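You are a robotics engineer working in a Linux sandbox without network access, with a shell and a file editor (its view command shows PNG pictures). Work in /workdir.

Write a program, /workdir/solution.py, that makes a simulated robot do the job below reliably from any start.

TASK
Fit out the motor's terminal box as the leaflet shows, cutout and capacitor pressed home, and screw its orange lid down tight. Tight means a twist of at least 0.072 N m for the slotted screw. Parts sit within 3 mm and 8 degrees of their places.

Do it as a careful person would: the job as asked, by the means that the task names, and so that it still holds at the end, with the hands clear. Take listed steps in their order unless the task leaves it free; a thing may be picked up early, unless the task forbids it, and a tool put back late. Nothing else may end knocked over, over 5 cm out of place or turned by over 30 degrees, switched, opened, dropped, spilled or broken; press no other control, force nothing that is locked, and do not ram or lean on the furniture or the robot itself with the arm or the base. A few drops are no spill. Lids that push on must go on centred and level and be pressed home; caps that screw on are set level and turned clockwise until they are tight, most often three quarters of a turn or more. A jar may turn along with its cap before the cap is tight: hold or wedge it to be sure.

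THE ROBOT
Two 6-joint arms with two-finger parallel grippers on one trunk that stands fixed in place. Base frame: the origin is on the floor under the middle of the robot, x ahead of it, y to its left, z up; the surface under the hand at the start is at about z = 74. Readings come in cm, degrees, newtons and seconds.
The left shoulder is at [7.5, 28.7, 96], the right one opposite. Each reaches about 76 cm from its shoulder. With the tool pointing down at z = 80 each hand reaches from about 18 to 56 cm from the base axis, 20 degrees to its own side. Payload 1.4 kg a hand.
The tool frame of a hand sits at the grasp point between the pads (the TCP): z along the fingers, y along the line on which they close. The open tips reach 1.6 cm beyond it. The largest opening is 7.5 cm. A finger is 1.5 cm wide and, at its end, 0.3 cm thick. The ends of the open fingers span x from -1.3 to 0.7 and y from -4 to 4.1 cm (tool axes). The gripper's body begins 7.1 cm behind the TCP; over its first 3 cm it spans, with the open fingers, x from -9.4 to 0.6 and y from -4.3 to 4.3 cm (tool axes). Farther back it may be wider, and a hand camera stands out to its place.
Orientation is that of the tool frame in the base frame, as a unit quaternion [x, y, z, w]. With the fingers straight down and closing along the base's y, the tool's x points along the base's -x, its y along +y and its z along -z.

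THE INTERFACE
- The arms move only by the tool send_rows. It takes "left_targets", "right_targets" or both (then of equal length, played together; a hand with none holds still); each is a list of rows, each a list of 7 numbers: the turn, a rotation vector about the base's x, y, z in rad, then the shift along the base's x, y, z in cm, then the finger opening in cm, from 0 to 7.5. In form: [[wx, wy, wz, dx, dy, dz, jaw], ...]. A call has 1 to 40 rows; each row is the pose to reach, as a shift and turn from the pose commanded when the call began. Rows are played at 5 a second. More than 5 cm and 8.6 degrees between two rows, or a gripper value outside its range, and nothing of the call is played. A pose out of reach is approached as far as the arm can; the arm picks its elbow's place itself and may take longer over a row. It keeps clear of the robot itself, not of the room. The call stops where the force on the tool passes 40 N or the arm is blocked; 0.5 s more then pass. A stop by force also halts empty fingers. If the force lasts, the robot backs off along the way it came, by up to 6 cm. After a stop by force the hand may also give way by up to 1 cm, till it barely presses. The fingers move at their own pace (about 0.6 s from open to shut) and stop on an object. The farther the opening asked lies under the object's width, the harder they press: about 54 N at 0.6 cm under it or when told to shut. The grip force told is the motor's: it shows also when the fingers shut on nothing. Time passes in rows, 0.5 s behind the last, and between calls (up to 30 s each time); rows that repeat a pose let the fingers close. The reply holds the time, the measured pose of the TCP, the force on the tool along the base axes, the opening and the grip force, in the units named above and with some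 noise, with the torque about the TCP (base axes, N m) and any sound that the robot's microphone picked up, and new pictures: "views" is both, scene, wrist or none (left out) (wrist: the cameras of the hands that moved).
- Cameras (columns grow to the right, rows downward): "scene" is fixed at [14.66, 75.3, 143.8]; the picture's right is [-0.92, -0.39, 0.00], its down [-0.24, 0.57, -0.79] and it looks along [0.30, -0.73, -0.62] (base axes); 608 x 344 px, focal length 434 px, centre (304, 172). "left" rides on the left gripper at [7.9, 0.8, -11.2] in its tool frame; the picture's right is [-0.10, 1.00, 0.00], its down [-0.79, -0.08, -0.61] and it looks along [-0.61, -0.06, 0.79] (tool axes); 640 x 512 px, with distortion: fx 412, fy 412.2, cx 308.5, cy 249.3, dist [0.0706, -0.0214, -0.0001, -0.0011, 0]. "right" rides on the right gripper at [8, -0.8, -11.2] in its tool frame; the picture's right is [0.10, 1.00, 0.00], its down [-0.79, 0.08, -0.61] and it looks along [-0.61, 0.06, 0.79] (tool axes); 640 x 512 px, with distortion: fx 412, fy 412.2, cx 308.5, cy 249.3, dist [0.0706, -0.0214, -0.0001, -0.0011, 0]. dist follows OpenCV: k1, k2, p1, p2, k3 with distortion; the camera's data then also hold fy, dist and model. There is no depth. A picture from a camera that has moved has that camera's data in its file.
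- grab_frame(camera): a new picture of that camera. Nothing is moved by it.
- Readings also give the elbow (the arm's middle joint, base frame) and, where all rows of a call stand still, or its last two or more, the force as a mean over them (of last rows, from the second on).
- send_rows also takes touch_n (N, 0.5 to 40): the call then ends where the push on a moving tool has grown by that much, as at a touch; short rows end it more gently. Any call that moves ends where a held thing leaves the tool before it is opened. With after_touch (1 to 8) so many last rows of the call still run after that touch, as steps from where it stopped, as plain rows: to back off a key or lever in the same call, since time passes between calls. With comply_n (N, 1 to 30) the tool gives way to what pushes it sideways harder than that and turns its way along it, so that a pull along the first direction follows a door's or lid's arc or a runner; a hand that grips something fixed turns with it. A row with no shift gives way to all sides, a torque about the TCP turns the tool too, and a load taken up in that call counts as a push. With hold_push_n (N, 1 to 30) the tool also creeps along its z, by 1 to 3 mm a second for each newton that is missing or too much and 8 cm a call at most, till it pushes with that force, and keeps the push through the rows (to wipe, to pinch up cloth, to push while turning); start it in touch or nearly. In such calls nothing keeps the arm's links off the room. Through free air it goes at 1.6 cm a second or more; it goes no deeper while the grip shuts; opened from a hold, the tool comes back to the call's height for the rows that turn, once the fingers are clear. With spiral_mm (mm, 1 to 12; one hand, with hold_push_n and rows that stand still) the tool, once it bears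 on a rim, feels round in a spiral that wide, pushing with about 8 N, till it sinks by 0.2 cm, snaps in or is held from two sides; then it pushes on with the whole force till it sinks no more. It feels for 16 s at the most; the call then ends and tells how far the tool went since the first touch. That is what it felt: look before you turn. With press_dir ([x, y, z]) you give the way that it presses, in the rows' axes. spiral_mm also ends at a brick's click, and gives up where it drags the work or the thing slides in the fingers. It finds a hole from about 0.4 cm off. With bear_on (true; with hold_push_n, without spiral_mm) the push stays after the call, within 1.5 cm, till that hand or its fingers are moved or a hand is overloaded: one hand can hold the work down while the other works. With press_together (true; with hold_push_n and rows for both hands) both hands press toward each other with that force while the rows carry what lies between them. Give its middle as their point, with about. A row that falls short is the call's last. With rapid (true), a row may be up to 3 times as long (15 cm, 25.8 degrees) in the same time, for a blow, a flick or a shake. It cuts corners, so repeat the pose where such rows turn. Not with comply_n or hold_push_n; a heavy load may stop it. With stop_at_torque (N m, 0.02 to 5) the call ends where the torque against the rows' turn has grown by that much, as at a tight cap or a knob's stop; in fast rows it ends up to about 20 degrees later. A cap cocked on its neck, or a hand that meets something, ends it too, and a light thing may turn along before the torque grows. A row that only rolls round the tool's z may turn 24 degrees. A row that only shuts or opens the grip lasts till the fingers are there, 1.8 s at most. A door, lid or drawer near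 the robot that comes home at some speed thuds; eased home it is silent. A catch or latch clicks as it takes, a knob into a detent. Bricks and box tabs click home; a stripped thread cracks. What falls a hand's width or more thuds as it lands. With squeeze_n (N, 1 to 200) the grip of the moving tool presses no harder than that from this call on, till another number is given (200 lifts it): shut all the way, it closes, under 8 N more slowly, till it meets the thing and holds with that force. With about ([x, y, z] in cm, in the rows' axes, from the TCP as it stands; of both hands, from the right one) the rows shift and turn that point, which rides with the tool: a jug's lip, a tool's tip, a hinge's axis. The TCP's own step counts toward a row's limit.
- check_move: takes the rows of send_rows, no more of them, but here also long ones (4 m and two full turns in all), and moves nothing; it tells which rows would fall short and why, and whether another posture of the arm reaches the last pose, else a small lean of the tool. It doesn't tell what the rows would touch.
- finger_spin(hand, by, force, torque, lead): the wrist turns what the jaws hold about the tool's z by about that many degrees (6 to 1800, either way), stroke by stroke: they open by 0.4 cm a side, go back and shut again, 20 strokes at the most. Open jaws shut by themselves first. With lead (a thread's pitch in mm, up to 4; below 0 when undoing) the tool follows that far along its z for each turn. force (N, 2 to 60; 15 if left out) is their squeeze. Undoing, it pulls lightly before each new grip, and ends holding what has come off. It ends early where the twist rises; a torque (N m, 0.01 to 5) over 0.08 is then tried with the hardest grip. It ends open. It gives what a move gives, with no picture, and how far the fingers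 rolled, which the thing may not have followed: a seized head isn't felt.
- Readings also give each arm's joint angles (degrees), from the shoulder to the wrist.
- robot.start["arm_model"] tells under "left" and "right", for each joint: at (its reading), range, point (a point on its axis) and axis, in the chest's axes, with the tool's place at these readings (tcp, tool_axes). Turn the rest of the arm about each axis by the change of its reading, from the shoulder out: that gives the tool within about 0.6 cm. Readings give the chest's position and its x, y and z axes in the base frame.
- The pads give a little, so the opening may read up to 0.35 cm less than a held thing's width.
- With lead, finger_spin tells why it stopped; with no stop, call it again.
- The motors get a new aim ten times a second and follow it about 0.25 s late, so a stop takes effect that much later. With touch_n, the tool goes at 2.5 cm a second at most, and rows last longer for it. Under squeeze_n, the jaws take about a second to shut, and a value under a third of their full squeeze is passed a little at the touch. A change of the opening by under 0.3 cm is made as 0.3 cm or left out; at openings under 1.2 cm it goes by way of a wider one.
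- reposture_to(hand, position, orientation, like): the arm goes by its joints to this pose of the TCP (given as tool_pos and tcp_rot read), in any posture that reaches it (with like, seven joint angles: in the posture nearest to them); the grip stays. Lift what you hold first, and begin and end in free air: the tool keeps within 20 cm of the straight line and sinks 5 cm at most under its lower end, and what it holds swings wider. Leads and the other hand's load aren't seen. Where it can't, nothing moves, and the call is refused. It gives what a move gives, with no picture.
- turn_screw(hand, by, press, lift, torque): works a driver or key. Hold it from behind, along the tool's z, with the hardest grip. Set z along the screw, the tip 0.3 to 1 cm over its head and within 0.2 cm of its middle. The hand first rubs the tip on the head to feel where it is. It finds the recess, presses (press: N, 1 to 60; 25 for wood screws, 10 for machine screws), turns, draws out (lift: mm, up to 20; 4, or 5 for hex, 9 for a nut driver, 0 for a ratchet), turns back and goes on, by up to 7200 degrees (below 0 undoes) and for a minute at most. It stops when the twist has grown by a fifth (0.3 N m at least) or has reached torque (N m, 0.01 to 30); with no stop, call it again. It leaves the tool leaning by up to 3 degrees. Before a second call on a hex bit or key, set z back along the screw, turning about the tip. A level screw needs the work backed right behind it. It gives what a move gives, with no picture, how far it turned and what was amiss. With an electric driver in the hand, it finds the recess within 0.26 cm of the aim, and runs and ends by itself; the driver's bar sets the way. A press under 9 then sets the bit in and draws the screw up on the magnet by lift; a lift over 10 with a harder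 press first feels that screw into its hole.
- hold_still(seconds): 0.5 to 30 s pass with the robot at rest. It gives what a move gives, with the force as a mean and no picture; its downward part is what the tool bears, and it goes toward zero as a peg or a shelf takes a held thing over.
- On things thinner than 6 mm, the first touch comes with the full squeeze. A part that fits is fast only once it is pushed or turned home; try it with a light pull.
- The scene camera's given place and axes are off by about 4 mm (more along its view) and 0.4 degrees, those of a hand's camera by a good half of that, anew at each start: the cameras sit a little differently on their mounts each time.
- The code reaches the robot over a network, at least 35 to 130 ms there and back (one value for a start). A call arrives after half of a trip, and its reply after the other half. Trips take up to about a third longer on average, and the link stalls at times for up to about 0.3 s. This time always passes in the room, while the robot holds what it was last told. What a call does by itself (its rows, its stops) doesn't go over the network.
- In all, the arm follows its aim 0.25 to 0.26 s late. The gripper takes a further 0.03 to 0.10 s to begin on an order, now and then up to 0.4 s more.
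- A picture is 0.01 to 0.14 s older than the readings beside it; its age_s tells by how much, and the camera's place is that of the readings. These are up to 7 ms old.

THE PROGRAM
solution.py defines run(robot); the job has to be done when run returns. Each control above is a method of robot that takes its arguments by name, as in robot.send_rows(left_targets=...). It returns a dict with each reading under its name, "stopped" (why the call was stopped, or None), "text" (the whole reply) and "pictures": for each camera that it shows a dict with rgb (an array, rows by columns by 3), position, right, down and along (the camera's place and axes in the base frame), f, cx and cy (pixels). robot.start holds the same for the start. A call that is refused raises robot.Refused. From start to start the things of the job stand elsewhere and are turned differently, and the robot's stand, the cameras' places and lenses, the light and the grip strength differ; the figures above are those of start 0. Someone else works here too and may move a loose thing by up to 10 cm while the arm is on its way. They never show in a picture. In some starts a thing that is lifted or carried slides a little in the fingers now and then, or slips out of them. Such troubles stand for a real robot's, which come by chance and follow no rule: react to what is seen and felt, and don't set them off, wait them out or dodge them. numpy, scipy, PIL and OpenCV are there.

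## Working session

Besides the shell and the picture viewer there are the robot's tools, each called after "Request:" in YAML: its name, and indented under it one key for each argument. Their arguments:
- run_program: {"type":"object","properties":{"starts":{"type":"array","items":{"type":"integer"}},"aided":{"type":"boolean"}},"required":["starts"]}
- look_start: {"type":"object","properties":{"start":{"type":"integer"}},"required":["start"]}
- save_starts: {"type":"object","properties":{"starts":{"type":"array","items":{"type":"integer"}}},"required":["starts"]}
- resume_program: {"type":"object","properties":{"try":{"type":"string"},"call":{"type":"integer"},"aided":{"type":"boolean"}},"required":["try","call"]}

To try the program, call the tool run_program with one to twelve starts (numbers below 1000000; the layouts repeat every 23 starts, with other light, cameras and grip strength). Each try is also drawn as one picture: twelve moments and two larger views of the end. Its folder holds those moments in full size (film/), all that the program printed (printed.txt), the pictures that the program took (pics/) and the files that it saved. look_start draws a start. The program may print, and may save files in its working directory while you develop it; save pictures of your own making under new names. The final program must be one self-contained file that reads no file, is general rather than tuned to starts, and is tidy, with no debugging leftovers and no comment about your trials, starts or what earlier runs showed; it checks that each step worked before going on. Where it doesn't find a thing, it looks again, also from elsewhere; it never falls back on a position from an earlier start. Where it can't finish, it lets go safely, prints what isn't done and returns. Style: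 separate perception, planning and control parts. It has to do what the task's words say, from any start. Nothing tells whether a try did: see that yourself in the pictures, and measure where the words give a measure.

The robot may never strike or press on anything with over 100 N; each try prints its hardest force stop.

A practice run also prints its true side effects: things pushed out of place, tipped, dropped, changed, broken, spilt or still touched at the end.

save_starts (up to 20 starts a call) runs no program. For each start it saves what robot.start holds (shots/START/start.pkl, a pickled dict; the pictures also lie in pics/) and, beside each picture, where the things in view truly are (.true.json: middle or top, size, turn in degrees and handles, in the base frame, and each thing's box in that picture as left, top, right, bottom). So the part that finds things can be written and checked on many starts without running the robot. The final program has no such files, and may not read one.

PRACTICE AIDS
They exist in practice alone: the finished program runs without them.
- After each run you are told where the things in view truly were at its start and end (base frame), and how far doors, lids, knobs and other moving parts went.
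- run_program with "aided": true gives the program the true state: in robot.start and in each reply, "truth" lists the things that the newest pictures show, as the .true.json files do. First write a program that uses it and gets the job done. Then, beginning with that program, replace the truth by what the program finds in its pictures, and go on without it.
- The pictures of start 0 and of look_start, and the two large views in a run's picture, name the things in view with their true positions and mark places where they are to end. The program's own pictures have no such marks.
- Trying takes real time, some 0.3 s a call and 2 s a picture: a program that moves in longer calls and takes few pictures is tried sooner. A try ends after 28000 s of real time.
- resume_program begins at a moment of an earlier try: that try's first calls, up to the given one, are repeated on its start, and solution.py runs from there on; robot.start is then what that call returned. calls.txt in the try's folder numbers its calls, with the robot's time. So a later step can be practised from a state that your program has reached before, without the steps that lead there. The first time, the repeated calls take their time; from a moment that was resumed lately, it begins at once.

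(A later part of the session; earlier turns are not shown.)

View /workdir/runs/076_start150/film.png

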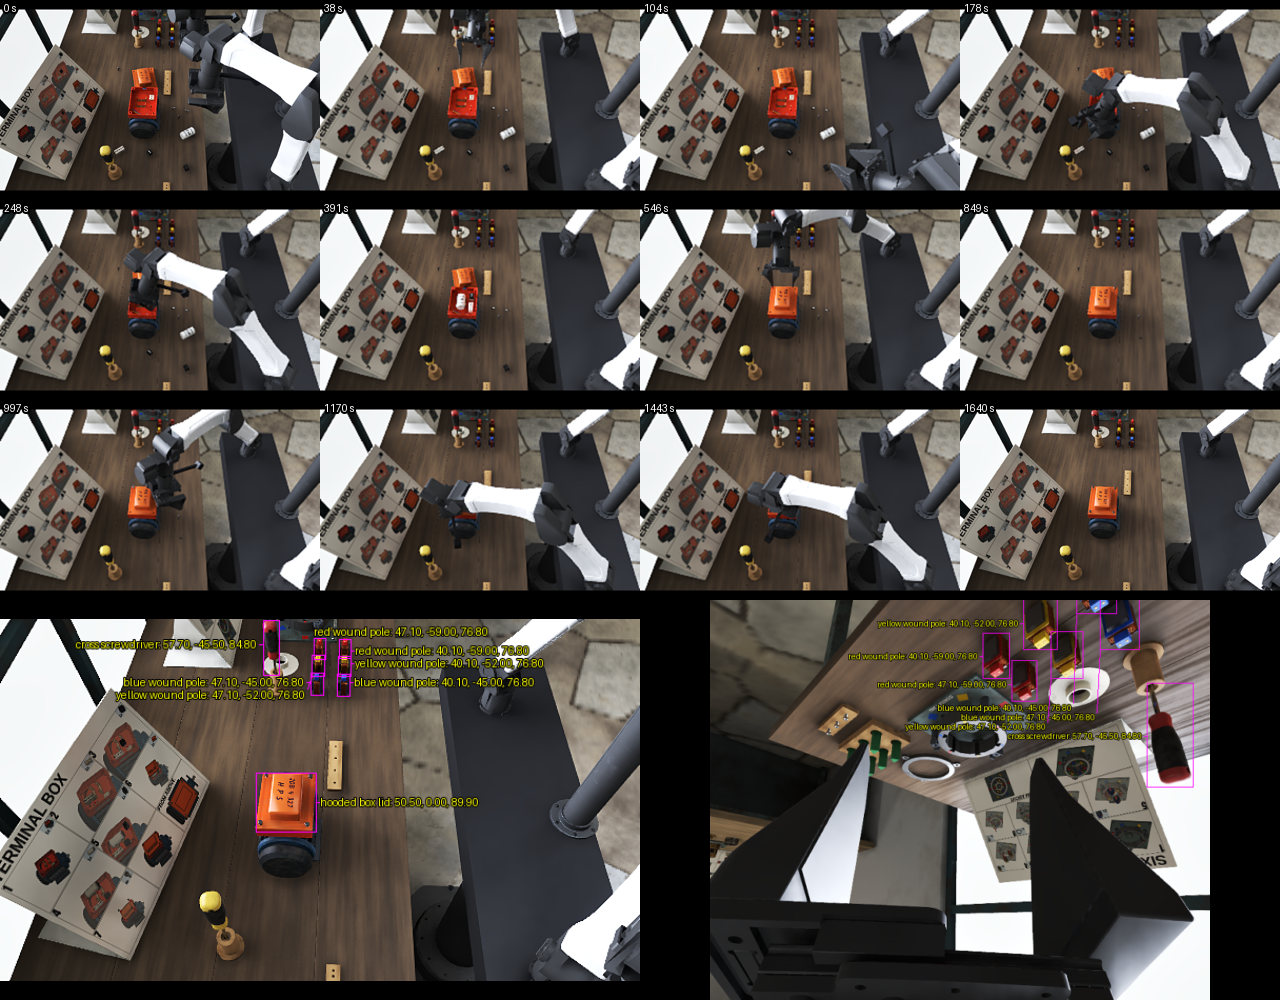

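Request:
run_program:
  starts: [149,157,140,160,138,144,146,143,152,156,139,141]
  aided: true

```text
start 149: the program ran to its end; ended at 1857 s after 781 calls; force stops 0; side effects: none; picture: runs/077_start149/film.png
truly, at the start (base frame, cm): terminal block middle [29.9, -23.6, 74.7], turned -5.0 degrees; cable grommet middle [17.5, -27.0, 74.9], turned -173.0 degrees; hooded box lid middle [32.4, -48.5, 75.7], turned 57.0 degrees; thermal cutout middle [53.6, 0.1, 74.9], turned -57.0 degrees; run capacitor middle [54.2, -8.4, 75.5], turned 170.0 degrees; slotted screw middle [48.3, -41.5, 74.4], turned -111.0 degrees; slotted screw middle [34.7, -10.8, 74.3], turned 75.0 degrees; open pump motor middle [42.1, -29.3, 81.3], turned -135.0 degrees; blue wound pole middle [3.6, -53.1, 76.8], turned -45.0 degrees; blue wound pole middle [8.6, -58.1, 76.8], turned -45.0 degrees; leaflet middle [57.2, -54.4, 87.3], turned -127.0 degrees; yellow wound pole middle [-1.3, -58.1, 76.8], turned -45.0 degrees; yellow wound pole middle [3.6, -63.0, 76.8], turned -45.0 degrees
truly, at the end (base frame, cm): hooded box lid middle [42.8, -28.6, 89.9], turned 44.0 degrees; slotted screw middle [14.7, -37.7, 74.3], turned -71.0 degrees; slotted screw middle [43.6, -21.7, 88.9], turned 47.0 degrees; slotted screw middle [35.8, -29.5, 88.8], turned 113.0 degrees; cross screwdriver middle [15.7, -65.9, 84.8], turned -152.0 degrees; blue wound pole middle [8.6, -58.1, 76.8], turned -45.0 degrees; blue wound pole middle [3.6, -53.1, 76.8], turned -45.0 degrees; yellow wound pole middle [3.6, -63.0, 76.8], turned -45.0 degrees; yellow wound pole middle [-1.3, -58.1, 76.8], turned -45.0 degrees; open pump motor middle [42.1, -29.3, 81.3], turned -135.0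 degrees; insulating disc middle [8.8, -72.5, 74.9], turned -135.0 degrees; red wound pole middle [-1.3, -68.0, 76.8], turned -45.0 degrees; red wound pole middle [-6.3, -63.0, 76.8], turned -45.0 degrees; leaflet middle [57.2, -54.4, 87.3], turned -127.0 degrees
0:138 1:223 2:293 3:353 4:471 5:532 6:599 7:926 8:1102 FAIL set screw 4: the screw lies where it cannot be gripped 10:1639 FAIL tighten the screw in hole 4: there is no screw in this hole 12:1740 13:1850 cpu 522
6 ["547:a pose was out of the right arm's reach", "599:a pose was out of the right arm's reach", "600:a pose was out of the right arm's reach", "601:a pose was out of the right arm's reach", '644:the screw lies where it cannot be gripped', '688:there is no screw in this hole']

start 157: the program ran to its end; ended at 1373 s after 668 calls; force stops 0; side effects: none; picture: runs/077_start157/film.png
truly, at the start (base frame, cm): terminal block middle [35.1, 8.3, 74.7], turned -117.0 degrees; cable grommet middle [44.3, -4.2, 74.9], turned 113.0 degrees; hooded box lid middle [65.3, -17.5, 75.7], turned 114.0 degrees; thermal cutout middle [46.1, 40.3, 74.9], turned -82.0 degrees; run capacitor middle [52.9, 31.8, 75.5], turned 31.0 degrees; slotted screw middle [39.8, -4.4, 74.3], turned 109.0 degrees; slotted screw middle [38.4, -9.7, 74.3], turned -114.0 degrees; slotted screw middle [44.1, 13.1, 74.3], turned 154.0 degrees; blue wound pole middle [45.1, -40.0, 76.8], turned 0.0 degrees; open pump motor middle [55.5, 4.1, 81.3], turned -90.0 degrees; blue wound pole middle [52.1, -40.0, 76.8], turned 0.0 degrees; yellow wound pole middle [45.1, -47.0, 76.8], turned 0.0 degrees; cross screwdriver middle [62.7, -40.5, 84.8], turned -107.0 degrees
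truly, at the end (base frame, cm): hooded box lid middle [55.4, 5.0, 89.9], turned -90.0 degrees; slotted screw middle [51.2, -0.5, 88.9], turned -14.0 degrees; slotted screw middle [51.2, 10.5, 88.8], turned -172.0 degrees; slotted screw middle [59.8, 10.5, 88.9], turned -63.0 degrees; yellow wound pole middle [45.1, -47.0, 76.8], turned 0.0 degrees; red wound pole middle [45.1, -54.0, 76.8], turned 0.0 degrees; blue wound pole middle [45.1, -40.0, 76.8], turned 0.0 degrees; yellow wound pole middle [52.1, -47.0, 76.8], turned 0.0 degrees; red wound pole middle [52.1, -54.0, 76.8], turned 0.0 degrees; blue wound pole middle [52.1, -40.0, 76.8], turned 0.0 degrees
0:133 1:195 2:255 3:344 4:406 5:567 6:644 7:764 8:839 9:959 10:1078 11:1157 12:1287 13:1363 cpu 157
2 ['248:the lid is not in the fingers as it should b', '370:the fingers did not close on the screw as th']

start 140: the program ran to its end; ended at 1816 s after 907 calls; force stops 0; side effects: none; picture: runs/077_start140/film.png
truly, at the start (base frame, cm): terminal block middle [21.0, 62.3, 74.7], turned 24.0 degrees; cable grommet middle [11.7, 60.5, 74.9], turned 143.0 degrees; hooded box lid middle [52.4, 33.7, 75.7], turned 117.0 degrees; thermal cutout middle [-6.1, 60.1, 74.9], turned 122.0 degrees; run capacitor middle [5.4, 62.4, 75.5], turned -120.0 degrees; slotted screw middle [27.1, 24.7, 74.4], turned -153.0 degrees; open pump motor middle [29.3, 49.2, 81.3], turned -45.0 degrees; flat screwdriver middle [18.9, 72.9, 85.3], turned -41.0 degrees; red wound pole middle [63.0, 0.8, 76.8], turned 45.0 degrees; yellow wound pole middle [58.1, 5.8, 76.8], turned 45.0 degrees; leaflet middle [51.3, 69.9, 87.3], turned -34.0 degrees; blue wound pole middle [53.1, 10.7, 76.8],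 turned 45.0 degrees
truly, at the end (base frame, cm): cable grommet middle [33.0, 45.5, 87.6], turned 135.0 degrees; hooded box lid middle [28.6, 49.9, 89.9], turned 135.0 degrees; slotted screw middle [29.5, 42.9, 88.9], turned 44.0 degrees; slotted screw middle [27.8, 56.8, 88.9], turned -120.0 degrees; slotted screw middle [35.6, 49.0, 88.9], turned 144.0 degrees; open pump motor middle [29.3, 49.2, 81.3], turned -45.0 degrees; flat screwdriver middle [18.9, 72.9, 85.3], turned -41.0 degrees; leaflet middle [51.3, 69.9, 87.3], turned -34.0 degrees
0:139 1:265 2:339 3:402 4:451 5:511 6:928 7:1044 8:1185 9:1367 10:1474 11:1582 12:1692 13:1803 cpu 273
4 ['421:the screw does not go in', '426:stopped in row 17 (left hand): the held thin', '654:stopped in row 7 (left hand): the held thing', '697:the fingers did not close on the screw as th']

start 160: the program ran to its end; ended at 1445 s after 742 calls; force stops 0; side effects: none; picture: runs/077_start160/film.png
truly, at the start (base frame, cm): terminal block middle [43.9, -11.1, 74.7], turned -20.0 degrees; cable grommet middle [53.3, -11.6, 74.9], turned 101.0 degrees; hooded box lid middle [28.4, -50.5, 75.7], turned 144.0 degrees; thermal cutout middle [36.7, -26.1, 74.9], turned -82.0 degrees; run capacitor middle [59.0, -4.7, 75.5], turned -169.0 degrees; slotted screw middle [38.2, -58.8, 74.4], turned 141.0 degrees; slotted screw middle [28.6, -38.2, 74.3], turned -151.0 degrees; slotted screw middle [46.5, -46.6, 74.4], turned 169.0 degrees; open pump motor middle [42.1, -36.3, 81.3], turned -135.0 degrees; flat screwdriver middle [65.9, -26.0, 85.3], turned -131.0 degrees; leaflet middle [68.2, -45.1, 87.3], turned -136.0 degrees; cross screwdriver middle [15.7, -73.0, 84.8], turned -152.0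 degrees
truly, at the end (base frame, cm): cable grommet middle [38.3, -40.1, 87.6], turned 45.0 degrees; hooded box lid middle [42.8, -35.7, 89.9], turned -135.0 degrees; slotted screw middle [49.7, -34.8, 88.9], turned -56.0 degrees; slotted screw middle [35.8, -36.6, 88.8], turned -58.0 degrees; slotted screw middle [43.6, -28.8, 88.9], turned -30.0 degrees; slotted screw middle [41.9, -42.6, 88.9], turned 153.0 degrees; cross screwdriver middle [15.7, -73.0, 84.8], turned -152.0 degrees; blue wound pole middle [3.6, -60.2, 76.8], turned -45.0 degrees; blue wound pole middle [8.6, -65.1, 76.8], turned -45.0 degrees; open pump motor middle [42.1, -36.3, 81.3], turned -135.0 degrees; yellow wound pole middle [-1.3, -65.1, 76.8], turned -45.0 degrees; yellow wound pole middle [3.6, -70.1, 76.8], turned -45.0 degrees
0:137 1:214 2:325 3:388 4:434 5:515 6:631 7:758 8:893 9:996 10:1120 11:1232 12:1335 13:1440 cpu 184
2 ['281:the lid is no longer where it was', '400:the fingers did not close on the screw as th']

start 138: the program ran to its end; ended at 1355 s after 689 calls; force stops 0; side effects: none; picture: runs/077_start138/film.png
truly, at the start (base frame, cm): terminal block middle [41.1, 12.1, 74.7], turned 88.0 degrees; cable grommet middle [29.9, 19.4, 74.9], turned -162.0 degrees; hooded box lid middle [60.3, -17.2, 75.7], turned 174.0 degrees; thermal cutout middle [40.2, 34.3, 74.8], turned -170.0 degrees; run capacitor middle [31.5, 6.4, 75.5], turned 4.0 degrees; slotted screw middle [30.9, 28.5, 74.4], turned 167.0 degrees; slotted screw middle [38.1, -1.2, 74.4], turned -68.0 degrees; slotted screw middle [32.9, -10.1, 74.3], turned 148.0 degrees; slotted screw middle [37.0, -14.5, 74.3], turned 166.0 degrees; open pump motor middle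 [50.5, 9.1, 81.3], turned -90.0 degrees; blue wound pole middle [40.1, -35.0, 76.8], turned 0.0 degrees; blue wound pole middle [47.1, -35.0, 76.8], turned 0.0 degrees; cross screwdriver middle [57.7, -35.5, 84.8], turned -107.0 degrees; yellow wound pole middle [40.1, -42.0, 76.8], turned 0.0 degrees; yellow wound pole middle [47.1, -42.0, 76.8], turned 0.0 degrees; flat screwdriver middle [60.0, 33.2, 85.3], turned -86.0 degrees
truly, at the end (base frame, cm): cable grommet middle [50.5, 3.8, 87.6], turned -91.0 degrees; hooded box lid middle [50.5, 10.0, 89.9], turned 90.0 degrees; slotted screw middle [54.8, 15.5, 88.9], turned -65.0 degrees; slotted screw middle [46.2, 15.5, 88.8], turned -122.0 degrees; slotted screw middle [46.2, 4.5, 88.9], turned 36.0 degrees; slotted screw middle [54.8, 4.5, 88.9], turned 22.0 degrees; red wound pole middle [40.1, -49.0, 76.8], turned 0.0 degrees; yellow wound pole middle [40.1, -42.0, 76.8], turned 0.0 degrees; blue wound pole middle [40.1, -35.0, 76.8], turned 0.0 degrees; red wound pole middle [47.1, -49.0, 76.8], turned 0.0 degrees; yellow wound pole middle [47.1, -42.0, 76.8], turned 0.0 degrees; blue wound pole middle [47.1, -35.0, 76.8], turned 0.0 degrees; cross screwdriver middle [57.7, -35.5, 84.8], turned -107.0 degrees
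0:145 1:249 2:343 3:414 4:466 5:600 6:668 7:743 8:813 9:941 10:1059 11:1136 12:1264 13:1344 cpu 161
0 []

start 144: the program ran to its end; ended at 1537 s after 766 calls; force stops 0; side effects: none; picture: runs/077_start144/film.png
truly, at the start (base frame, cm): terminal block middle [38.4, -10.6, 74.7], turned -107.0 degrees; cable grommet middle [33.3, 11.4, 74.9], turned -93.0 degrees; hooded box lid middle [54.1, -24.9, 75.7], turned -178.0 degrees; thermal cutout middle [55.4, 27.9, 74.9], turned -138.0 degrees; run capacitor middle [44.4, 15.1, 75.5], turned -148.0 degrees; slotted screw middle [36.4, -24.4, 74.4], turned -72.0 degrees; slotted screw middle [39.7, 1.9, 74.3], turned 167.0 degrees; slotted screw middle [49.9, -37.8, 74.4], turned 154.0 degrees; flat screwdriver middle [60.0, 18.2, 85.3], turned -86.0 degrees; open pump motor middle [50.5, -5.9, 81.3], turned -90.0 degrees; blue wound pole middle [40.1, -50.0, 76.8], turned 0.0 degrees; blue wound pole middle [47.1, -50.0, 76.8], turned 0.0 degrees; cross screwdriver middle [57.7, -50.5, 84.8], turned -107.0 degrees; yellow wound pole middle [40.1, -57.0, 76.8], turned 0.0 degrees; yellow wound pole middle [47.1, -57.0, 76.8], turned 0.0 degrees
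truly, at the end (base frame, cm): hooded box lid middle [50.5, -5.0, 89.9], turned -90.0 degrees; slotted screw middle [46.2, 0.5, 88.8], turned -41.0 degrees; slotted screw middle [46.2, -10.5, 88.8], turned -75.0 degrees; slotted screw middle [54.8, 0.5, 88.9], turned 131.0 degrees; blue wound pole middle [40.1, -50.0, 76.8], turned 0.0 degrees; yellow wound pole middle [40.1, -57.0, 76.8], turned 0.0 degrees; red wound pole middle [40.1, -64.0, 76.8], turned 0.0 degrees; blue wound pole middle [47.1, -50.0, 76.8], turned 0.0 degrees; yellow wound pole middle [47.1, -57.0, 76.8], turned 0.0 degrees; cross screwdriver middle [57.7, -50.5, 84.8], turned -107.0 degrees; red wound pole middle [47.1, -64.0, 76.8], turned 0.0 degrees
0:139 1:222 2:316 3:400 4:440 5:504 6:642 7:721 8:855 9:1124 10:1247 11:1326 12:1447 13:1526 cpu 200
1 ['535:the fingers did not close on the screw as th']

start 146: the program ran to its end; ended at 1094 s after 436 calls; force stops 0; side effects: none; picture: runs/077_start146/film.png
truly, at the start (base frame, cm): terminal block middle [31.6, -6.8, 74.7], turned -145.0 degrees; cable grommet middle [60.0, 1.9, 74.9], turned 178.0 degrees; hooded box lid middle [61.6, -16.4, 75.7], turned -84.0 degrees; thermal cutout middle [50.6, -11.9, 74.9], turned -173.0 degrees; run capacitor middle [40.2, 28.7, 75.5], turned 174.0 degrees; slotted screw middle [35.5, -17.5, 74.3], turned 179.0 degrees; slotted screw middle [34.4, 7.3, 74.3], turned 72.0 degrees; slotted screw middle [36.1, -11.1, 74.4], turned 18.0 degrees; slotted screw middle [50.4, -19.6, 74.3], turned -171.0 degrees; yellow wound pole middle [40.1, -47.0, 76.8], turned 0.0 degrees; blue wound pole middle [40.1, -40.0, 76.8], turned 0.0 degrees; red wound pole middle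 [40.1, -54.0, 76.8], turned 0.0 degrees; yellow wound pole middle [47.1, -47.0, 76.8], turned 0.0 degrees; open pump motor middle [50.5, 4.1, 81.3], turned -90.0 degrees; blue wound pole middle [47.1, -40.0, 76.8], turned 0.0 degrees; red wound pole middle [47.1, -54.0, 76.8], turned 0.0 degrees
truly, at the end (base frame, cm): terminal block middle [47.5, 7.2, 87.1], turned -90.0 degrees; cable grommet middle [61.4, 3.2, 74.9], turned -171.0 degrees; hooded box lid middle [61.6, -16.4, 75.7], turned -84.0 degrees; thermal cutout middle [47.5, 2.3, 87.5], turned 89.0 degrees; run capacitor middle [51.3, 5.0, 88.2], turned -90.0 degrees; slotted screw middle [36.1, -11.1, 74.4], turned 18.0 degrees; slotted screw middle [50.4, -19.6, 74.3], turned -171.0 degrees; yellow wound pole middle [40.1, -47.0, 76.8], turned 0.0 degrees; red wound pole middle [40.1, -54.0, 76.8], turned 0.0 degrees; yellow wound pole middle [47.1, -47.0, 76.8], turned 0.0 degrees; blue wound pole middle [47.1, -40.0, 76.8], turned 0.0 degrees; red wound pole middle [47.1, -54.0, 76.8], turned 0.0 degrees; cross screwdriver middle [57.7, -40.5, 84.8], turned -107.0 degrees
0:132 1:196 2:423 3:518 FAIL fit the grommet: the grommet lies where it cannot be gripped cpu 539
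2 ['123:stopped in row 19 (right hand): the held thi', '432:the grommet lies where it cannot be gripped']

start 143: the program ran to its end; ended at 1595 s after 847 calls; force stops 0; side effects: none; picture: runs/077_start143/film.png
truly, at the start (base frame, cm): terminal block middle [35.5, -17.3, 74.7], turned -159.0 degrees; cable grommet middle [49.0, -6.3, 74.9], turned -123.0 degrees; hooded box lid middle [45.7, -57.1, 75.7], turned 133.0 degrees; thermal cutout middle [56.8, -13.1, 74.9], turned -96.0 degrees; run capacitor middle [65.8, -21.7, 75.5], turned -45.0 degrees; slotted screw middle [26.5, -22.7, 74.3], turned -160.0 degrees; slotted screw middle [52.9, -7.5, 74.4], turned -166.0 degrees; slotted screw middle [39.8, -22.7, 74.4], turned 125.0 degrees; slotted screw middle [39.1, -12.9, 74.4], turned -115.0 degrees; open pump motor middle [49.2, -29.3, 81.3], turned -135.0 degrees; blue wound pole middle [10.7, -53.1, 76.8], turned -45.0 degrees; cross screwdriver middle [22.7, -65.9, 84.8], turned -152.0 degrees
truly, at the end (base frame, cm): terminal block middle [49.3, -24.9, 87.1], turned 45.0 degrees; hooded box lid middle [49.8, -28.6, 89.9], turned -135.0 degrees; slotted screw middle [42.9, -29.5, 88.8], turned 165.0 degrees; slotted screw middle [56.8, -27.8, 88.9], turned 117.0 degrees; slotted screw middle [49.0, -35.6, 88.9], turned 165.0 degrees; cross screwdriver middle [22.7, -65.9, 84.8], turned -152.0 degrees; blue wound pole middle [10.7, -53.1, 76.8], turned -45.0 degrees; blue wound pole middle [15.7, -58.1, 76.8], turned -45.0 degrees; yellow wound pole middle [5.8, -58.1, 76.8], turned -45.0 degrees; yellow wound pole middle [10.7, -63.0, 76.8], turned -45.0 degrees; red wound pole middle [0.8, -63.0, 76.8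], turned -45.0 degrees; red wound pole middle [5.8, -68.0, 76.8], turned -45.0 degrees; insulating disc middle [15.9, -72.5, 74.9], turned -135.0 degrees; open pump motor middle [49.2, -29.3, 81.3], turned -135.0 degrees
0:145 1:231 2:336 3:439 4:493 5:674 6:847 7:978 8:1105 9:1212 10:1328 11:1410 12:1497 13:1589 cpu 215
4 ['339:the lid has slid too far in the fingers', '405:stopped in row 2 (right hand): the held thin', '421:the fingers did not close on the screw as th', '437:the fingers did not close on the screw as th']

start 152: the program ran to its end; ended at 1864 s after 955 calls; force stops 0; side effects: none; picture: runs/077_start152/film.png
truly, at the start (base frame, cm): terminal block middle [39.1, -17.1, 74.7], turned -164.0 degrees; cable grommet middle [49.1, -1.3, 74.9], turned 93.0 degrees; hooded box lid middle [32.3, -64.1, 75.7], turned 88.0 degrees; thermal cutout middle [32.2, -11.6, 74.9], turned -178.0 degrees; run capacitor middle [58.9, -9.7, 75.5], turned -83.0 degrees; slotted screw middle [44.0, -11.1, 74.4], turned 70.0 degrees; slotted screw middle [47.1, -42.2, 74.4], turned 73.0 degrees; slotted screw middle [33.1, -24.1, 74.4], turned -21.0 degrees; slotted screw middle [30.4, -21.4, 74.3], turned 102.0 degrees; open pump motor middle [42.1, -29.3, 81.3], turned -135.0 degrees; cross screwdriver middle [15.7, -65.9, 84.8], turned -152.0 degrees; blue wound pole middle [8.6, -58.1, 76.8], turned -45.0 degrees; yellow wound pole middle [-1.3, -58.1, 76.8], turned -45.0 degrees; yellow wound pole middle [3.6, -63.0, 76.8], turned -45.0 degrees
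truly, at the end (base frame, cm): cable grommet middle [38.4, -33.1, 87.6], turned 46.0 degrees; hooded box lid middle [42.7, -28.6, 90.1], turned -134.0 degrees; cross screwdriver middle [15.7, -65.9, 84.8], turned -152.0 degrees; blue wound pole middle [8.6, -58.1, 76.8], turned -45.0 degrees; blue wound pole middle [3.6, -53.1, 76.8], turned -45.0 degrees; yellow wound pole middle [3.6, -63.0, 76.8], turned -45.0 degrees; yellow wound pole middle [-1.3, -58.1, 76.8], turned -45.0 degrees; open pump motor middle [42.2, -29.3, 81.3], turned -134.0 degrees; red wound pole middle [-1.3, -68.0, 76.8], turned -45.0 degrees; insulating disc middle [8.8, -72.5, 74.9], turned -135.0 degrees
0:132 1:246 2:288 3:422 4:478 5:547 6:660 7:775 FAIL set screw 3: no screw was found FAIL set screw 4: no screw was found 10:1754 FAIL tighten the screw in hole 4: there is no screw in this hole 12:1854 FAIL tighten the screw in hole 3: there is no screw in this hole cpu 291
6 ['484:stopped in row 3 (right hand): the held thin', '540:the screw is not in its place', '689:no screw was found', '858:no screw was found', '906:there is no screw in this hole', '951:there is no screw in this hole']

start 156: the program ran to its end; ended at 1459 s after 732 calls; force stops 0; side effects: none; picture: runs/077_start156/film.png
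truly, at the start (base frame, cm): terminal block middle [57.9, 21.3, 74.7], turned -31.0 degrees; cable grommet middle [35.1, 32.0, 74.9], turned -118.0 degrees; hooded box lid middle [50.8, -0.2, 75.7], turned 178.0 degrees; thermal cutout middle [33.2, 42.8, 74.9], turned 54.0 degrees; run capacitor middle [40.8, 55.2, 75.5], turned -69.0 degrees; slotted screw middle [26.8, 9.2, 74.3], turned -85.0 degrees; slotted screw middle [32.6, 3.8, 74.4], turned 27.0 degrees; slotted screw middle [51.3, 9.5, 74.4], turned 13.0 degrees; yellow wound pole middle [42.1, -27.0, 76.8], turned 0.0 degrees; red wound pole middle [42.1, -34.0, 76.8], turned 0.0 degrees; yellow wound pole middle [35.1, -27.0, 76.8], turned 0.0 degrees; red wound pole middle [35.1, -34.0, 76.8], turned 0.0 degrees; blue wound pole middle [42.1, -20.0, 76.8], turned 0.0 degrees; blue wound pole middle [35.1, -20.0, 76.8], turned 0.0 degrees; cross screwdriver middle [52.7, -20.5, 84.8], turned -107.0 degrees; insulating disc middle [52.5, -30.0, 74.9], turned -90.0 degrees
truly, at the end (base frame, cm): cable grommet middle [45.5, 18.8, 87.6], turned -90.0 degrees; hooded box lid middle [45.6, 25.0, 89.9], turned 90.0 degrees; slotted screw middle [49.8, 19.5, 88.9], turned 102.0 degrees; slotted screw middle [49.8, 30.5, 88.9], turned 44.0 degrees; red wound pole middle [35.1, -34.0, 76.8], turned 0.0 degrees; slot wedge middle [34.5, -65.0, 77.1], turned 0.0 degrees; flat screwdriver middle [55.0, 48.2, 85.3], turned -86.0 degrees; yellow wound pole middle [35.1, -27.0, 76.8], turned 0.0 degrees; red wound pole middle [42.1, -34.0, 76.8], turned 0.0 degrees; slot wedge middle [39.5, -65.0, 77.1], turned 0.0 degrees; open pump motor middle [45.5, 24.1, 81.3], turned -90.0 degrees; yellow wound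 pole middle [42.1, -27.0, 76.8], turned 0.0 degrees; blue wound pole middle [35.1, -20.0, 76.8], turned 0.0 degrees
0:140 1:210 2:257 3:352 4:408 5:484 6:557 7:671 8:778 9:1008 10:1116 11:1226 12:1339 13:1448 cpu 185
1 ['492:the fingers did not close on the screw as th']

start 139: the program ran to its end; ended at 1380 s after 712 calls; force stops 0; side effects: none; picture: runs/077_start139/film.png
truly, at the start (base frame, cm): terminal block middle [44.2, 11.0, 74.7], turned 164.0 degrees; cable grommet middle [33.9, 17.0, 74.9], turned -128.0 degrees; hooded box lid middle [55.5, -29.0, 75.7], turned -15.0 degrees; thermal cutout middle [41.8, 15.8, 74.9], turned 120.0 degrees; run capacitor middle [54.6, 12.2, 75.5], turned 17.0 degrees; slotted screw middle [40.0, -4.2, 74.3], turned 103.0 degrees; slotted screw middle [34.6, 3.1, 74.3], turned 158.0 degrees; slotted screw middle [30.1, -29.0, 74.4], turned 37.0 degrees; slotted screw middle [30.6, -12.5, 74.3], turned -106.0 degrees; open pump motor middle [50.5, -5.9, 81.3], turned -90.0 degrees; flat screwdriver middle [60.0, 18.2, 85.3], turned -86.0 degrees
truly, at the end (base frame, cm): hooded box lid middle [50.4, -5.0, 89.9], turned 90.0 degrees; slotted screw middle [46.2, -10.5, 88.8], turned -165.0 degrees; slotted screw middle [54.8, 0.5, 88.9], turned 2.0 degrees; slotted screw middle [54.8, -10.5, 88.9], turned 117.0 degrees; slotted screw middle [46.2, 0.5, 88.8], turned -40.0 degrees; blue wound pole middle [40.1, -50.0, 76.8], turned 0.0 degrees; yellow wound pole middle [40.1, -57.0, 76.8], turned 0.0 degrees; red wound pole middle [40.1, -64.0, 76.8], turned 0.0 degrees; blue wound pole middle [47.1, -50.0, 76.8], turned 0.0 degrees; yellow wound pole middle [47.1, -57.0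, 76.8], turned 0.0 degrees; cross screwdriver middle [57.7, -50.5, 84.8], turned -107.0 degrees; red wound pole middle [47.1, -64.0, 76.8], turned 0.0 degrees
0:133 1:202 2:290 3:422 4:524 5:592 6:660 7:741 8:902 9:973 10:1093 11:1173 12:1293 13:1369 cpu 159
0 []

start 141: the program ran to its end; ended at 1559 s after 857 calls; force stops 0; side effects: none; picture: runs/077_start141/film.png
truly, at the start (base frame, cm): terminal block middle [40.5, 16.2, 74.7], turned -112.0 degrees; cable grommet middle [49.7, 41.5, 74.9], turned -68.0 degrees; hooded box lid middle [52.1, -11.5, 75.7], turned 173.0 degrees; thermal cutout middle [30.6, 29.9, 74.9], turned -138.0 degrees; run capacitor middle [65.7, 15.1, 75.5], turned -35.0 degrees; slotted screw middle [35.8, 28.9, 74.3], turned 150.0 degrees; slotted screw middle [29.6, 8.4, 74.3], turned -176.0 degrees; slotted screw middle [39.5, 30.7, 74.4], turned -102.0 degrees; slotted screw middle [39.5, 22.1, 74.3], turned 130.0 degrees; yellow wound pole middle [40.1, -32.0, 76.8], turned 0.0 degrees; blue wound pole middle [40.1, -25.0, 76.8], turned 0.0 degrees; yellow wound pole middle [47.1, -32.0, 76.8], turned 0.0 degrees; blue wound pole middle [47.1, -25.0, 76.8], turned 0.0 degrees; red wound pole middle [40.1, -39.0, 76.8], turned 0.0 degrees; red wound pole middle [47.1, -39.0, 76.8], turned 0.0 degrees; cross screwdriver middle [57.7, -25.5, 84.8], turned -107.0 degrees
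truly, at the end (base frame, cm): cable grommet middle [50.5, 13.8, 87.6], turned -90.0 degrees; hooded box lid middle [50.5, 20.0, 89.9], turned 89.0 degrees; slotted screw middle [54.8, 14.5, 88.9], turned -24.0 degrees; red wound pole middle [40.1, -39.0, 76.8], turned 0.0 degrees; yellow wound pole middle [40.1, -32.0, 76.8], turned 0.0 degrees; red wound pole middle [47.1, -39.0, 76.8], turned 0.0 degrees; slot wedge middle [39.5, -70.0, 77.1], turned 0.0 degrees; blue wound pole middle [40.1, -25.0, 76.8], turned 0.0 degrees; yellow wound pole middle [47.1, -32.0, 76.8], turned 0.0 degrees; slot wedge middle [44.5, -70.0, 77.1], turned 0.0 degrees; flat screwdriver middle [60.0, 43.2, 85.3], turned -86.0 degrees
0:141 1:242 2:288 3:433 4:483 5:640 6:700 7:804 8:918 9:996 10:1100 FAIL tighten the screw in hole 4: a screw's head cannot be gripped 12:1461 13:1548 cpu 180
6 ['295:stopped in row 3 (right hand): the held thin', '412:the fingers did not close on the screw as th', "647:a screw's head cannot be gripped", "688:a screw's head cannot be gripped", "732:a screw's head cannot be gripped", "776:a screw's head cannot be gripped"]
```

```bash
cd /workdir && cat tools/lg.sh && grep -n "=====" runs/077_start141/log.txt && sed -n '/===== put the lid on/,/===== tighten the screw in hole 2/p' runs/077_start141/log.txt | cut -c1-210 | head -150
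```

```text
#!/bin/bash
# usage: lg.sh run from to
awk -v a=$2 -v b=$3 '{ if (match($0,/^ *\[?[0-9]+ (t=|hold|aim)/)) { s=substr($0,RSTART,RLENGTH); gsub(/[^0-9]/,"",s); n=s+0 } if (n>=a && n<=b) print }' /workdir/runs/$1/log.txt | sed 's/  */ /g' | cut -c1-${W:-170}
1:[0 t=0] ===== look over the bench
4:[68 t=141] ===== fit the terminal block
23:[126 t=242] ===== fit the thermal cutout
40:[160 t=288] ===== fit the capacitor
65:[242 t=433] ===== fit the grommet
79:[276 t=483] ===== put the lid on
106:[365 t=640] ===== set screw 1
121:[397 t=700] ===== set screw 2
142:[453 t=804] ===== set screw 3
167:[519 t=918] ===== set screw 4
186:[561 t=996] ===== tighten the screw in hole 1
194:[602 t=1100] ===== tighten the screw in hole 4
207:[779 t=1351] ===== tighten the screw in hole 2
215:[817 t=1461] ===== tighten the screw in hole 3
[276 t=483] ===== put the lid on
[280 t=490] PLAN lid [ 52.09 -11.83] rest 0 score 1.09 right stop [32.38 -3.07] lean -5 cost 8.5  true ([52.1, -11.5, 75.7], 0, 173.0)
 again [ 0.35  0.24  0.17 -0.24]
picked lid right w5.72 lean -5/-5 cost 8.5 [-0.13 -0.    2.39] [-0.04 -0.01  2.31] 5.63
  grip change [ 0. -0.  0.] [ 0.1  -0.01 -0.08] goal
  [294 t=518.3] stopped in row 3 (right hand): the held thing left the tool; the commanded pose is now the measured one
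[295 t=519] TROUBLE stopped in row 3 (right hand): the held thing left the tool; the commanded pose is now the measured one
Trying again: stopped in row 3 (right hand): the held thing left the tool; the commanded pose is now the measured one.
[301 t=528] stock [('lid', [51.0, -12.0])]
[303 t=530] PLAN lid [ 51.02 -12.01] rest 0 score 1.14 right stop [32.38 -3.07] lean -5 cost 8.5  true ([51.2, -11.9, 75.7], 0, 174.0)
 again [ 0.04  0.07  0.01 -0.24]
picked lid right w5.72 lean -5/-5 cost 8.5 [-0.13 -0.    2.39] [-0.06 -0.02  2.46] 5.65
  grip change [ 0.  0. -0.] [ 0.08 -0.02  0.07] goal
[323 t=559] put down [32.5  -3.18]
[327 t=564] PLAN lid [32.51 -3.26] rest 0 score 1.00 left final lean 10 cost 4.3  true ([32.8, -3.3, 75.7], 0, -91.0)
 again [-0.37  0.14 -0.37  0.09]
picked lid left w5.72 lean 10/10 cost 4.3 [-0.63 -0.    2.37] [-0.6  -0.02  2.65] 5.65
  grip change [0. 0. 0.] [ 0.03 -0.02  0.27] goal
  lid off [-5.67  0.08  2.75]
  347 aim 0 off [-5.67  0.08  2.75] site 0.99 part 0.83 [-0.6   2.65] (-5.6, 0.1, 4.1, 1, -180.0)
  lid off [-4.05 -0.06  2.99]
  350 aim 0 off [-4.05 -0.06  2.99] site 1.00 part 0.95 [-0.61  2.64] (-4.0, 0.1, 4.3, 1, 179.0)
  lid off [0.13 0.01 0.37]
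  lid off [-0.05 -0.01  0.01]
  on [-0.01  0.36  0.08  0.05  0.01  0.01]
[365 t=640] lid_on_box [-0.29 -0.77 -0.61 -0.09 -0.01  0.13] [(0.0, 0.0, 1.3, 0, -180.0)]
CHECKPOINT s5 call 365 t=640.3
[365 t=640] ===== set screw 1
[367 t=645] PLAN screw [29.83  8.56] rest 0 score 0.74 left final lean -39 cost 9.3  true ([29.6, 8.4, 74.3], 80, -176.0)
 again [-0.23 -0.2  -0.02 -0.  ]
  tips [ 0.05 -0.11  1.38]
picked screw left w0.88 lean -39/40 cost 9.3 [ 0.04 -0.    1.38] [0.07 0.   1.36] 0.77
  grip change [ 0. -0.  0.] [ 0.03  0.   -0.02] goal
  380 aim 0 off [ 0.04 -0.01  3.17] site 0.93 part 0.81 [0.07 1.36] (-4.3, -5.3, 2.9, 3, -64.0)
  382 aim 0 off [-0.02  0.05  2.32] site 0.91 part 0.90 [0.07 1.36] (-4.4, -5.3, 2.0, 3, -64.0)
  384 aim 0 off [-0.33 -0.5   2.08] site 0.89 part 0.93 [0.07 1.36] (-4.7, -5.8, 1.8, 3, -65.0)
  386 aim 0 off [-0.15 -0.36  1.63] site 0.95 part 0.93 [0.08 1.36] (-4.5, -5.7, 1.3, 2, -64.0)
  388 aim [-0.02 -0.02  0.15] off [ 0.07 -0.12  2.27] site 0.95 part 0.86 [0.16 1.42] (-4.3, -5.5, 1.9, 3, -65.0)
  390 aim [-0.02 -0.02  0.15] off [ 0.1  -0.04  1.16] site 0.88 part 0.83 [0.16 1.41] (-4.2, -5.4, 0.9, 2, -65.0)
  392 aim [-0.02 -0.02  0.15] off [ 0.11 -0.15  0.95] site 0.91 part 0.93 [0.08 1.36] (-4.2, -5.5, 0.6, 2, -65.0)
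[397 t=700] seated [ 1.24  0.47 -0.08 -0.04 -0.1  -0.  ] [(-4.3, -5.5, 0.4, 0, -69.0)]
CHECKPOINT s6 call 397 t=700.0
[397 t=700] ===== set screw 2
[401 t=708] PLAN screw [39.43 31.14] rest 0 score 0.74 left final lean 39 cost 10.8  true ([39.5, 30.7, 74.4], 79, -102.0)
 again [-0.06  0.12  0.15  0.18]
  tips [-0.25  0.17  1.54]
[412 t=734] TROUBLE the fingers did not close on the screw as they should
Trying again: the fingers did not close on the screw as they should.
[420 t=745] LOST screw [39.32 31.44] ([39.3, 28.0, 74.3], 80, -44.0)
[423 t=752] PLAN screw [39.21 21.16] rest 0 score 0.73 left final lean 39 cost 10.8  true ([39.5, 22.1, 74.3], 80, 130.0)
 again [ 0.51  0.16 -0.06 -0.19]
  tips [-0.36  0.05  1.45]
picked screw left w0.88 lean 39/-40 cost 10.8 [ 0.01 -0.    1.38] [-0.35 -0.03  1.45] 0.77
  grip change [ 0. -0. -0.] [-0.36 -0.03  0.08] goal
  436 aim [-0.02 -0.02  0.15] off [0.09 0.23 3.13] site 0.94 part 0.90 [-0.41  1.42] (-4.2, 5.6, 2.9, 1, -125.0)
  438 aim [-0.02 -0.02  0.15] off [0.07 0.15 2.34] site 0.92 part 0.97 [-0.36  1.45] (-4.2, 5.5, 2.1, 1, -125.0)
  440 aim [-0.02 -0.02  0.15] off [-0.37  0.26  2.06] site 0.94 part 0.97 [-0.36  1.45] (-4.6, 5.6, 1.8, 1, -125.0)
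  442 aim [-0.02 -0.02  0.15] off [-0.07  0.28  1.07] site 0.97 part 0.95 [-0.35  1.45] (-4.3, 5.6, 0.8, 2, -126.0)
  444 aim [-0.06  0.08  0.02] off [ 0.07 -0.04  2.19] site 0.95 part 0.96 [-0.36  1.45] (-4.1, 5.3, 2.0, 1, -125.0)
  446 aim [-0.06  0.08  0.02] off [-0.1   0.25  0.83] site 0.98 part 0.96 [-0.35  1.45] (-4.3, 5.6, 0.6, 1, -125.0)
  448 aim [-0.06  0.08  0.02] off [-0.08  0.22  0.61] site 0.86 part 0.91 [-0.34  1.46] (-4.3, 5.5, 0.4, 0, -125.0)
[453 t=804] seated [ 0.65 -2.28 -0.16 -0.17  0.03  0.05] [(-4.3, -5.5, 0.4, 0, -69.0), (-4.3, 5.5, 0.4, 0, -124.0)]
CHECKPOINT s7 call 453 t=803.9
[453 t=804] ===== set screw 3
[458 t=814] PLAN screw [35.64 28.38] rest 0 score 0.68 left stop [30.38 -5.07] lean 0 cost 13.3  true ([35.8, 28.9, 74.3], 80, 150.0)
 again [-0.18  0.14  0.06  0.03]
  tips [-0.14  0.13  1.08]
picked screw left w0.88 lean 0/0 cost 13.3 [-0.26 -0.    1.28] [-0.2   0.02  1.06] 0.77
  grip change [-0.  0. -0.] [ 0.06  0.02 -0.22] goal
[476 t=848] put down [30.54 -4.93]
[480 t=853] PLAN screw [30.29 -5.03] rest 0 score 1.00 left final lean -39 cost 9.3  true ([30.9, -5.1, 74.3], 80, -1.0)
 again [-0.57 -0.26 -0.18  0.1 ]
  tips [-0.09  0.03  1.49]
  tips [0.04 0.02 1.38]
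picked screw left w0.88 lean -39/40 cost 9.3 [ 0.04 -0.    1.38] [0.13 0.01 1.4 ] 0.77
  grip change [ 0. -0.  0.] [0.08 0.01 0.02] goal
  496 aim [-0.06  0.08  0.02] off [-0.11 -0.26  3.25] site 0.99 part 0.95 [0.06 1.36] (-4.3, 5.5, 0.4, 0, -124.0)
  498 aim [-0.06  0.08  0.02] off [-0.07 -0.04  2.3 ] site 0.99 part 0.89 [0.07 1.37] (-4.3, 5.5, 0.4, 0, -124.0)
  500 aim [-0.06  0.08  0.02] off [ 0.43 -0.53  2.07] site 0.99 part 0.88 [0.07 1.37] (-4.3, 5.5, 0.4, 0, -124.0)
  502 aim [-0.06  0.08  0.02] off [ 0.66 -0.22  1.55] site 1.00 part 0.90 [0.08 1.37] (-4.3, 5.5, 0.4, 0, -124.0)
  504 aim [-0.   -0.01  0.09] off [-0.01 -0.07  2.  ] site 1.00 part 0.93 [0.15 1.42] (-4.3, 5.5, 0.4, 0, -124.0)
  506 aim [-0.   -0.01  0.09] off [ 0.07 -0.02  1.11] site 0.98 part 0.97 [0.15 1.42] (-4.3, 5.5, 0.4, 0, -124.0)
  508 aim [-0.   -0.01  0.09] off [ 0.07 -0.09  1.07] site 0.98 part 0.90 [0.07 1.36] (-4.3, 5.5, 0.4, 0, -124.0)
  510 aim [-0.01  0.02  0.05] off [0.33 0.24 1.53] site 0.99 part 0.93 [0.08 1.37] (-4.3, 5.5, 0.4, 0, -124.0)
  512 aim [-0.01  0.02  0.06] off [-0.   -0.01  0.97] site 0.97 part 0.93 [0.15 1.42] (-4.3, 5.5, 0.4, 0, -124.0)
  514 aim [-0.01  0.02  0.06] off [-0.03 -0.08  0.75] site 0.98 part 0.97 [0.16 1.42] (-4.3, 5.5, 0.4, 0, -124.0)
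[519 t=918] seated [-0.68  0.66  0.02 -0.01 -0.06  0.06] [(4.3, -5.5, 0.4, 0, -24.0), (-4.3, -5.5, 0.4, 0, -69.0), (-4.3, 5.5, 0.4, 0, -124.0)]
CHECKPOINT s8 call 519 t=917.5
[519 t=918] ===== set screw 4
[523 t=925] stock [('screw', [39.0, 28.0])]
[525 t=930] PLAN screw [39.2  28.27] rest 0 score 0.82 left final lean 39 cost 10.8  true ([39.3, 28.0, 74.3], 80, -44.0)
 again [0.74 0.46 0.12 0.16]
  tips [-0.43  0.13  1.39]
  tips [-0.27 -0.11  1.52]
  tips [-0.39 -0.    1.42]
picked screw left w0.88 lean 39/-40 cost 10.8 [ 0.01 -0.    1.38] [-0.38 -0.04  1.39] 0.77
  grip change [ 0. -0. -0.] [-0.39 -0.04  0.01] goal
  544 aim [-0.01  0.02  0.06] off [-0.01  0.2   3.09] site 0.91 part 0.95 [-0.4   1.38] (-4.3, 5.5, 0.4, 0, -124.0)
  546 aim [-0.01  0.02  0.06] off [0.18 0.16 2.5 ] site 0.87 part 0.97 [-0.41  1.37] (-4.3, 5.5, 0.4, 0, -124.0)
  548 aim [-0.01  0.02  0.06] off [0.47 0.19 2.21] site 0.89 part 0.96 [-0.4   1.38] (-4.3, 5.5, 0.4, 0, -124.0)
  550 aim [-0.01  0.02  0.06] off [0.83 0.31 1.41] site 0.87 part 0.93 [-0.4   1.38] (-4.3, 5.5, 0.4, 0, -124.0)
  552 aim [ 0.02 -0.03 -0.03] off [0.03 0.02 1.99] site 0.89 part 0.93 [-0.4   1.38] (-4.3, 5.5, 0.4, 0, -124.0)
  554 aim [ 0.02 -0.03 -0.03] off [-0.03  0.15  0.88] site 0.87 part 0.92 [-0.39  1.38] (-4.3, 5.5, 0.4, 0, -124.0)
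  556 aim [ 0.02 -0.03 -0.03] off [ 0.14 -0.03  0.71] site 0.88 part 0.89 [-0.41  1.37] (-4.3, 5.5, 0.4, 0, -124.0)
  [558 t=994.0] heard: thud
[561 t=996] seated [ 0.52 -0.05 -0.17  0.01 -0.05  0.04] [(4.3, -5.5, 0.4, 0, -24.0), (-4.3, -5.5, 0.4, 0, -69.0), (-4.3, 5.5, 0.4, 0, -124.0)]
CHECKPOINT s9 call 561 t=996.1
[561 t=996] ===== tighten the screw in hole 1
[561 t=996] STROKES ('left', 140, -45)
 569 hold [ 0.01 -0.04  0.1 ] 0.78 0.87 -> (135.0, False) [(0.4, -24), (0.4, -69), (0.4, -124)]
 577 hold [-0.03  0.02  0.18] 0.78 0.86 -> (135.0, False) [(0.4, -24), (0.3, 157), (0.4, -124)]
 584 hold [0.   0.06 0.16] 0.77 0.86 -> (135.0, False) [(0.4, -24), (0.3, 157), (0.4, -124)]
 591 hold [-0.    0.04  0.13] 0.77 0.86 -> (135.0, False) [(0.4, -24), (0.3, 157), (0.4, -124)]
[602 t=1100] head 0.3351463669531398 [(4.3, -5.5, 0.4, 0, -24.0), (-4.3, -5.5, 0.3, 0, 127.0), (-4.3, 5.5, 0.4, 0, -124.0)]
CHECKPOINT s10 call 602 t=1099.9
[602 t=1100] ===== tighten the screw in hole 4
[602 t=1100] STROKES ('left', 80, -14)
[647 t=1169] TROUBLE a screw's head cannot be gripped
Trying again: a screw's head cannot be gripped.
[649 t=1171] STROKES ('left', 80, -14)
[688 t=1226] TROUBLE a screw's head cannot be gripped
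Trying again: a screw's head cannot be gripped.
[690 t=1228] STROKES ('left', 80, -14)
[732 t=1285] TROUBLE a screw's head cannot be gripped
Trying again: a screw's head cannot be gripped.
[734 t=1287] STROKES ('left', 80, -14)
[776 t=1345] TROUBLE a screw's head cannot be gripped
CHECKPOINT s11 call 779 t=1351.2
[779 t=1351] ===== tighten the screw in hole 2
```

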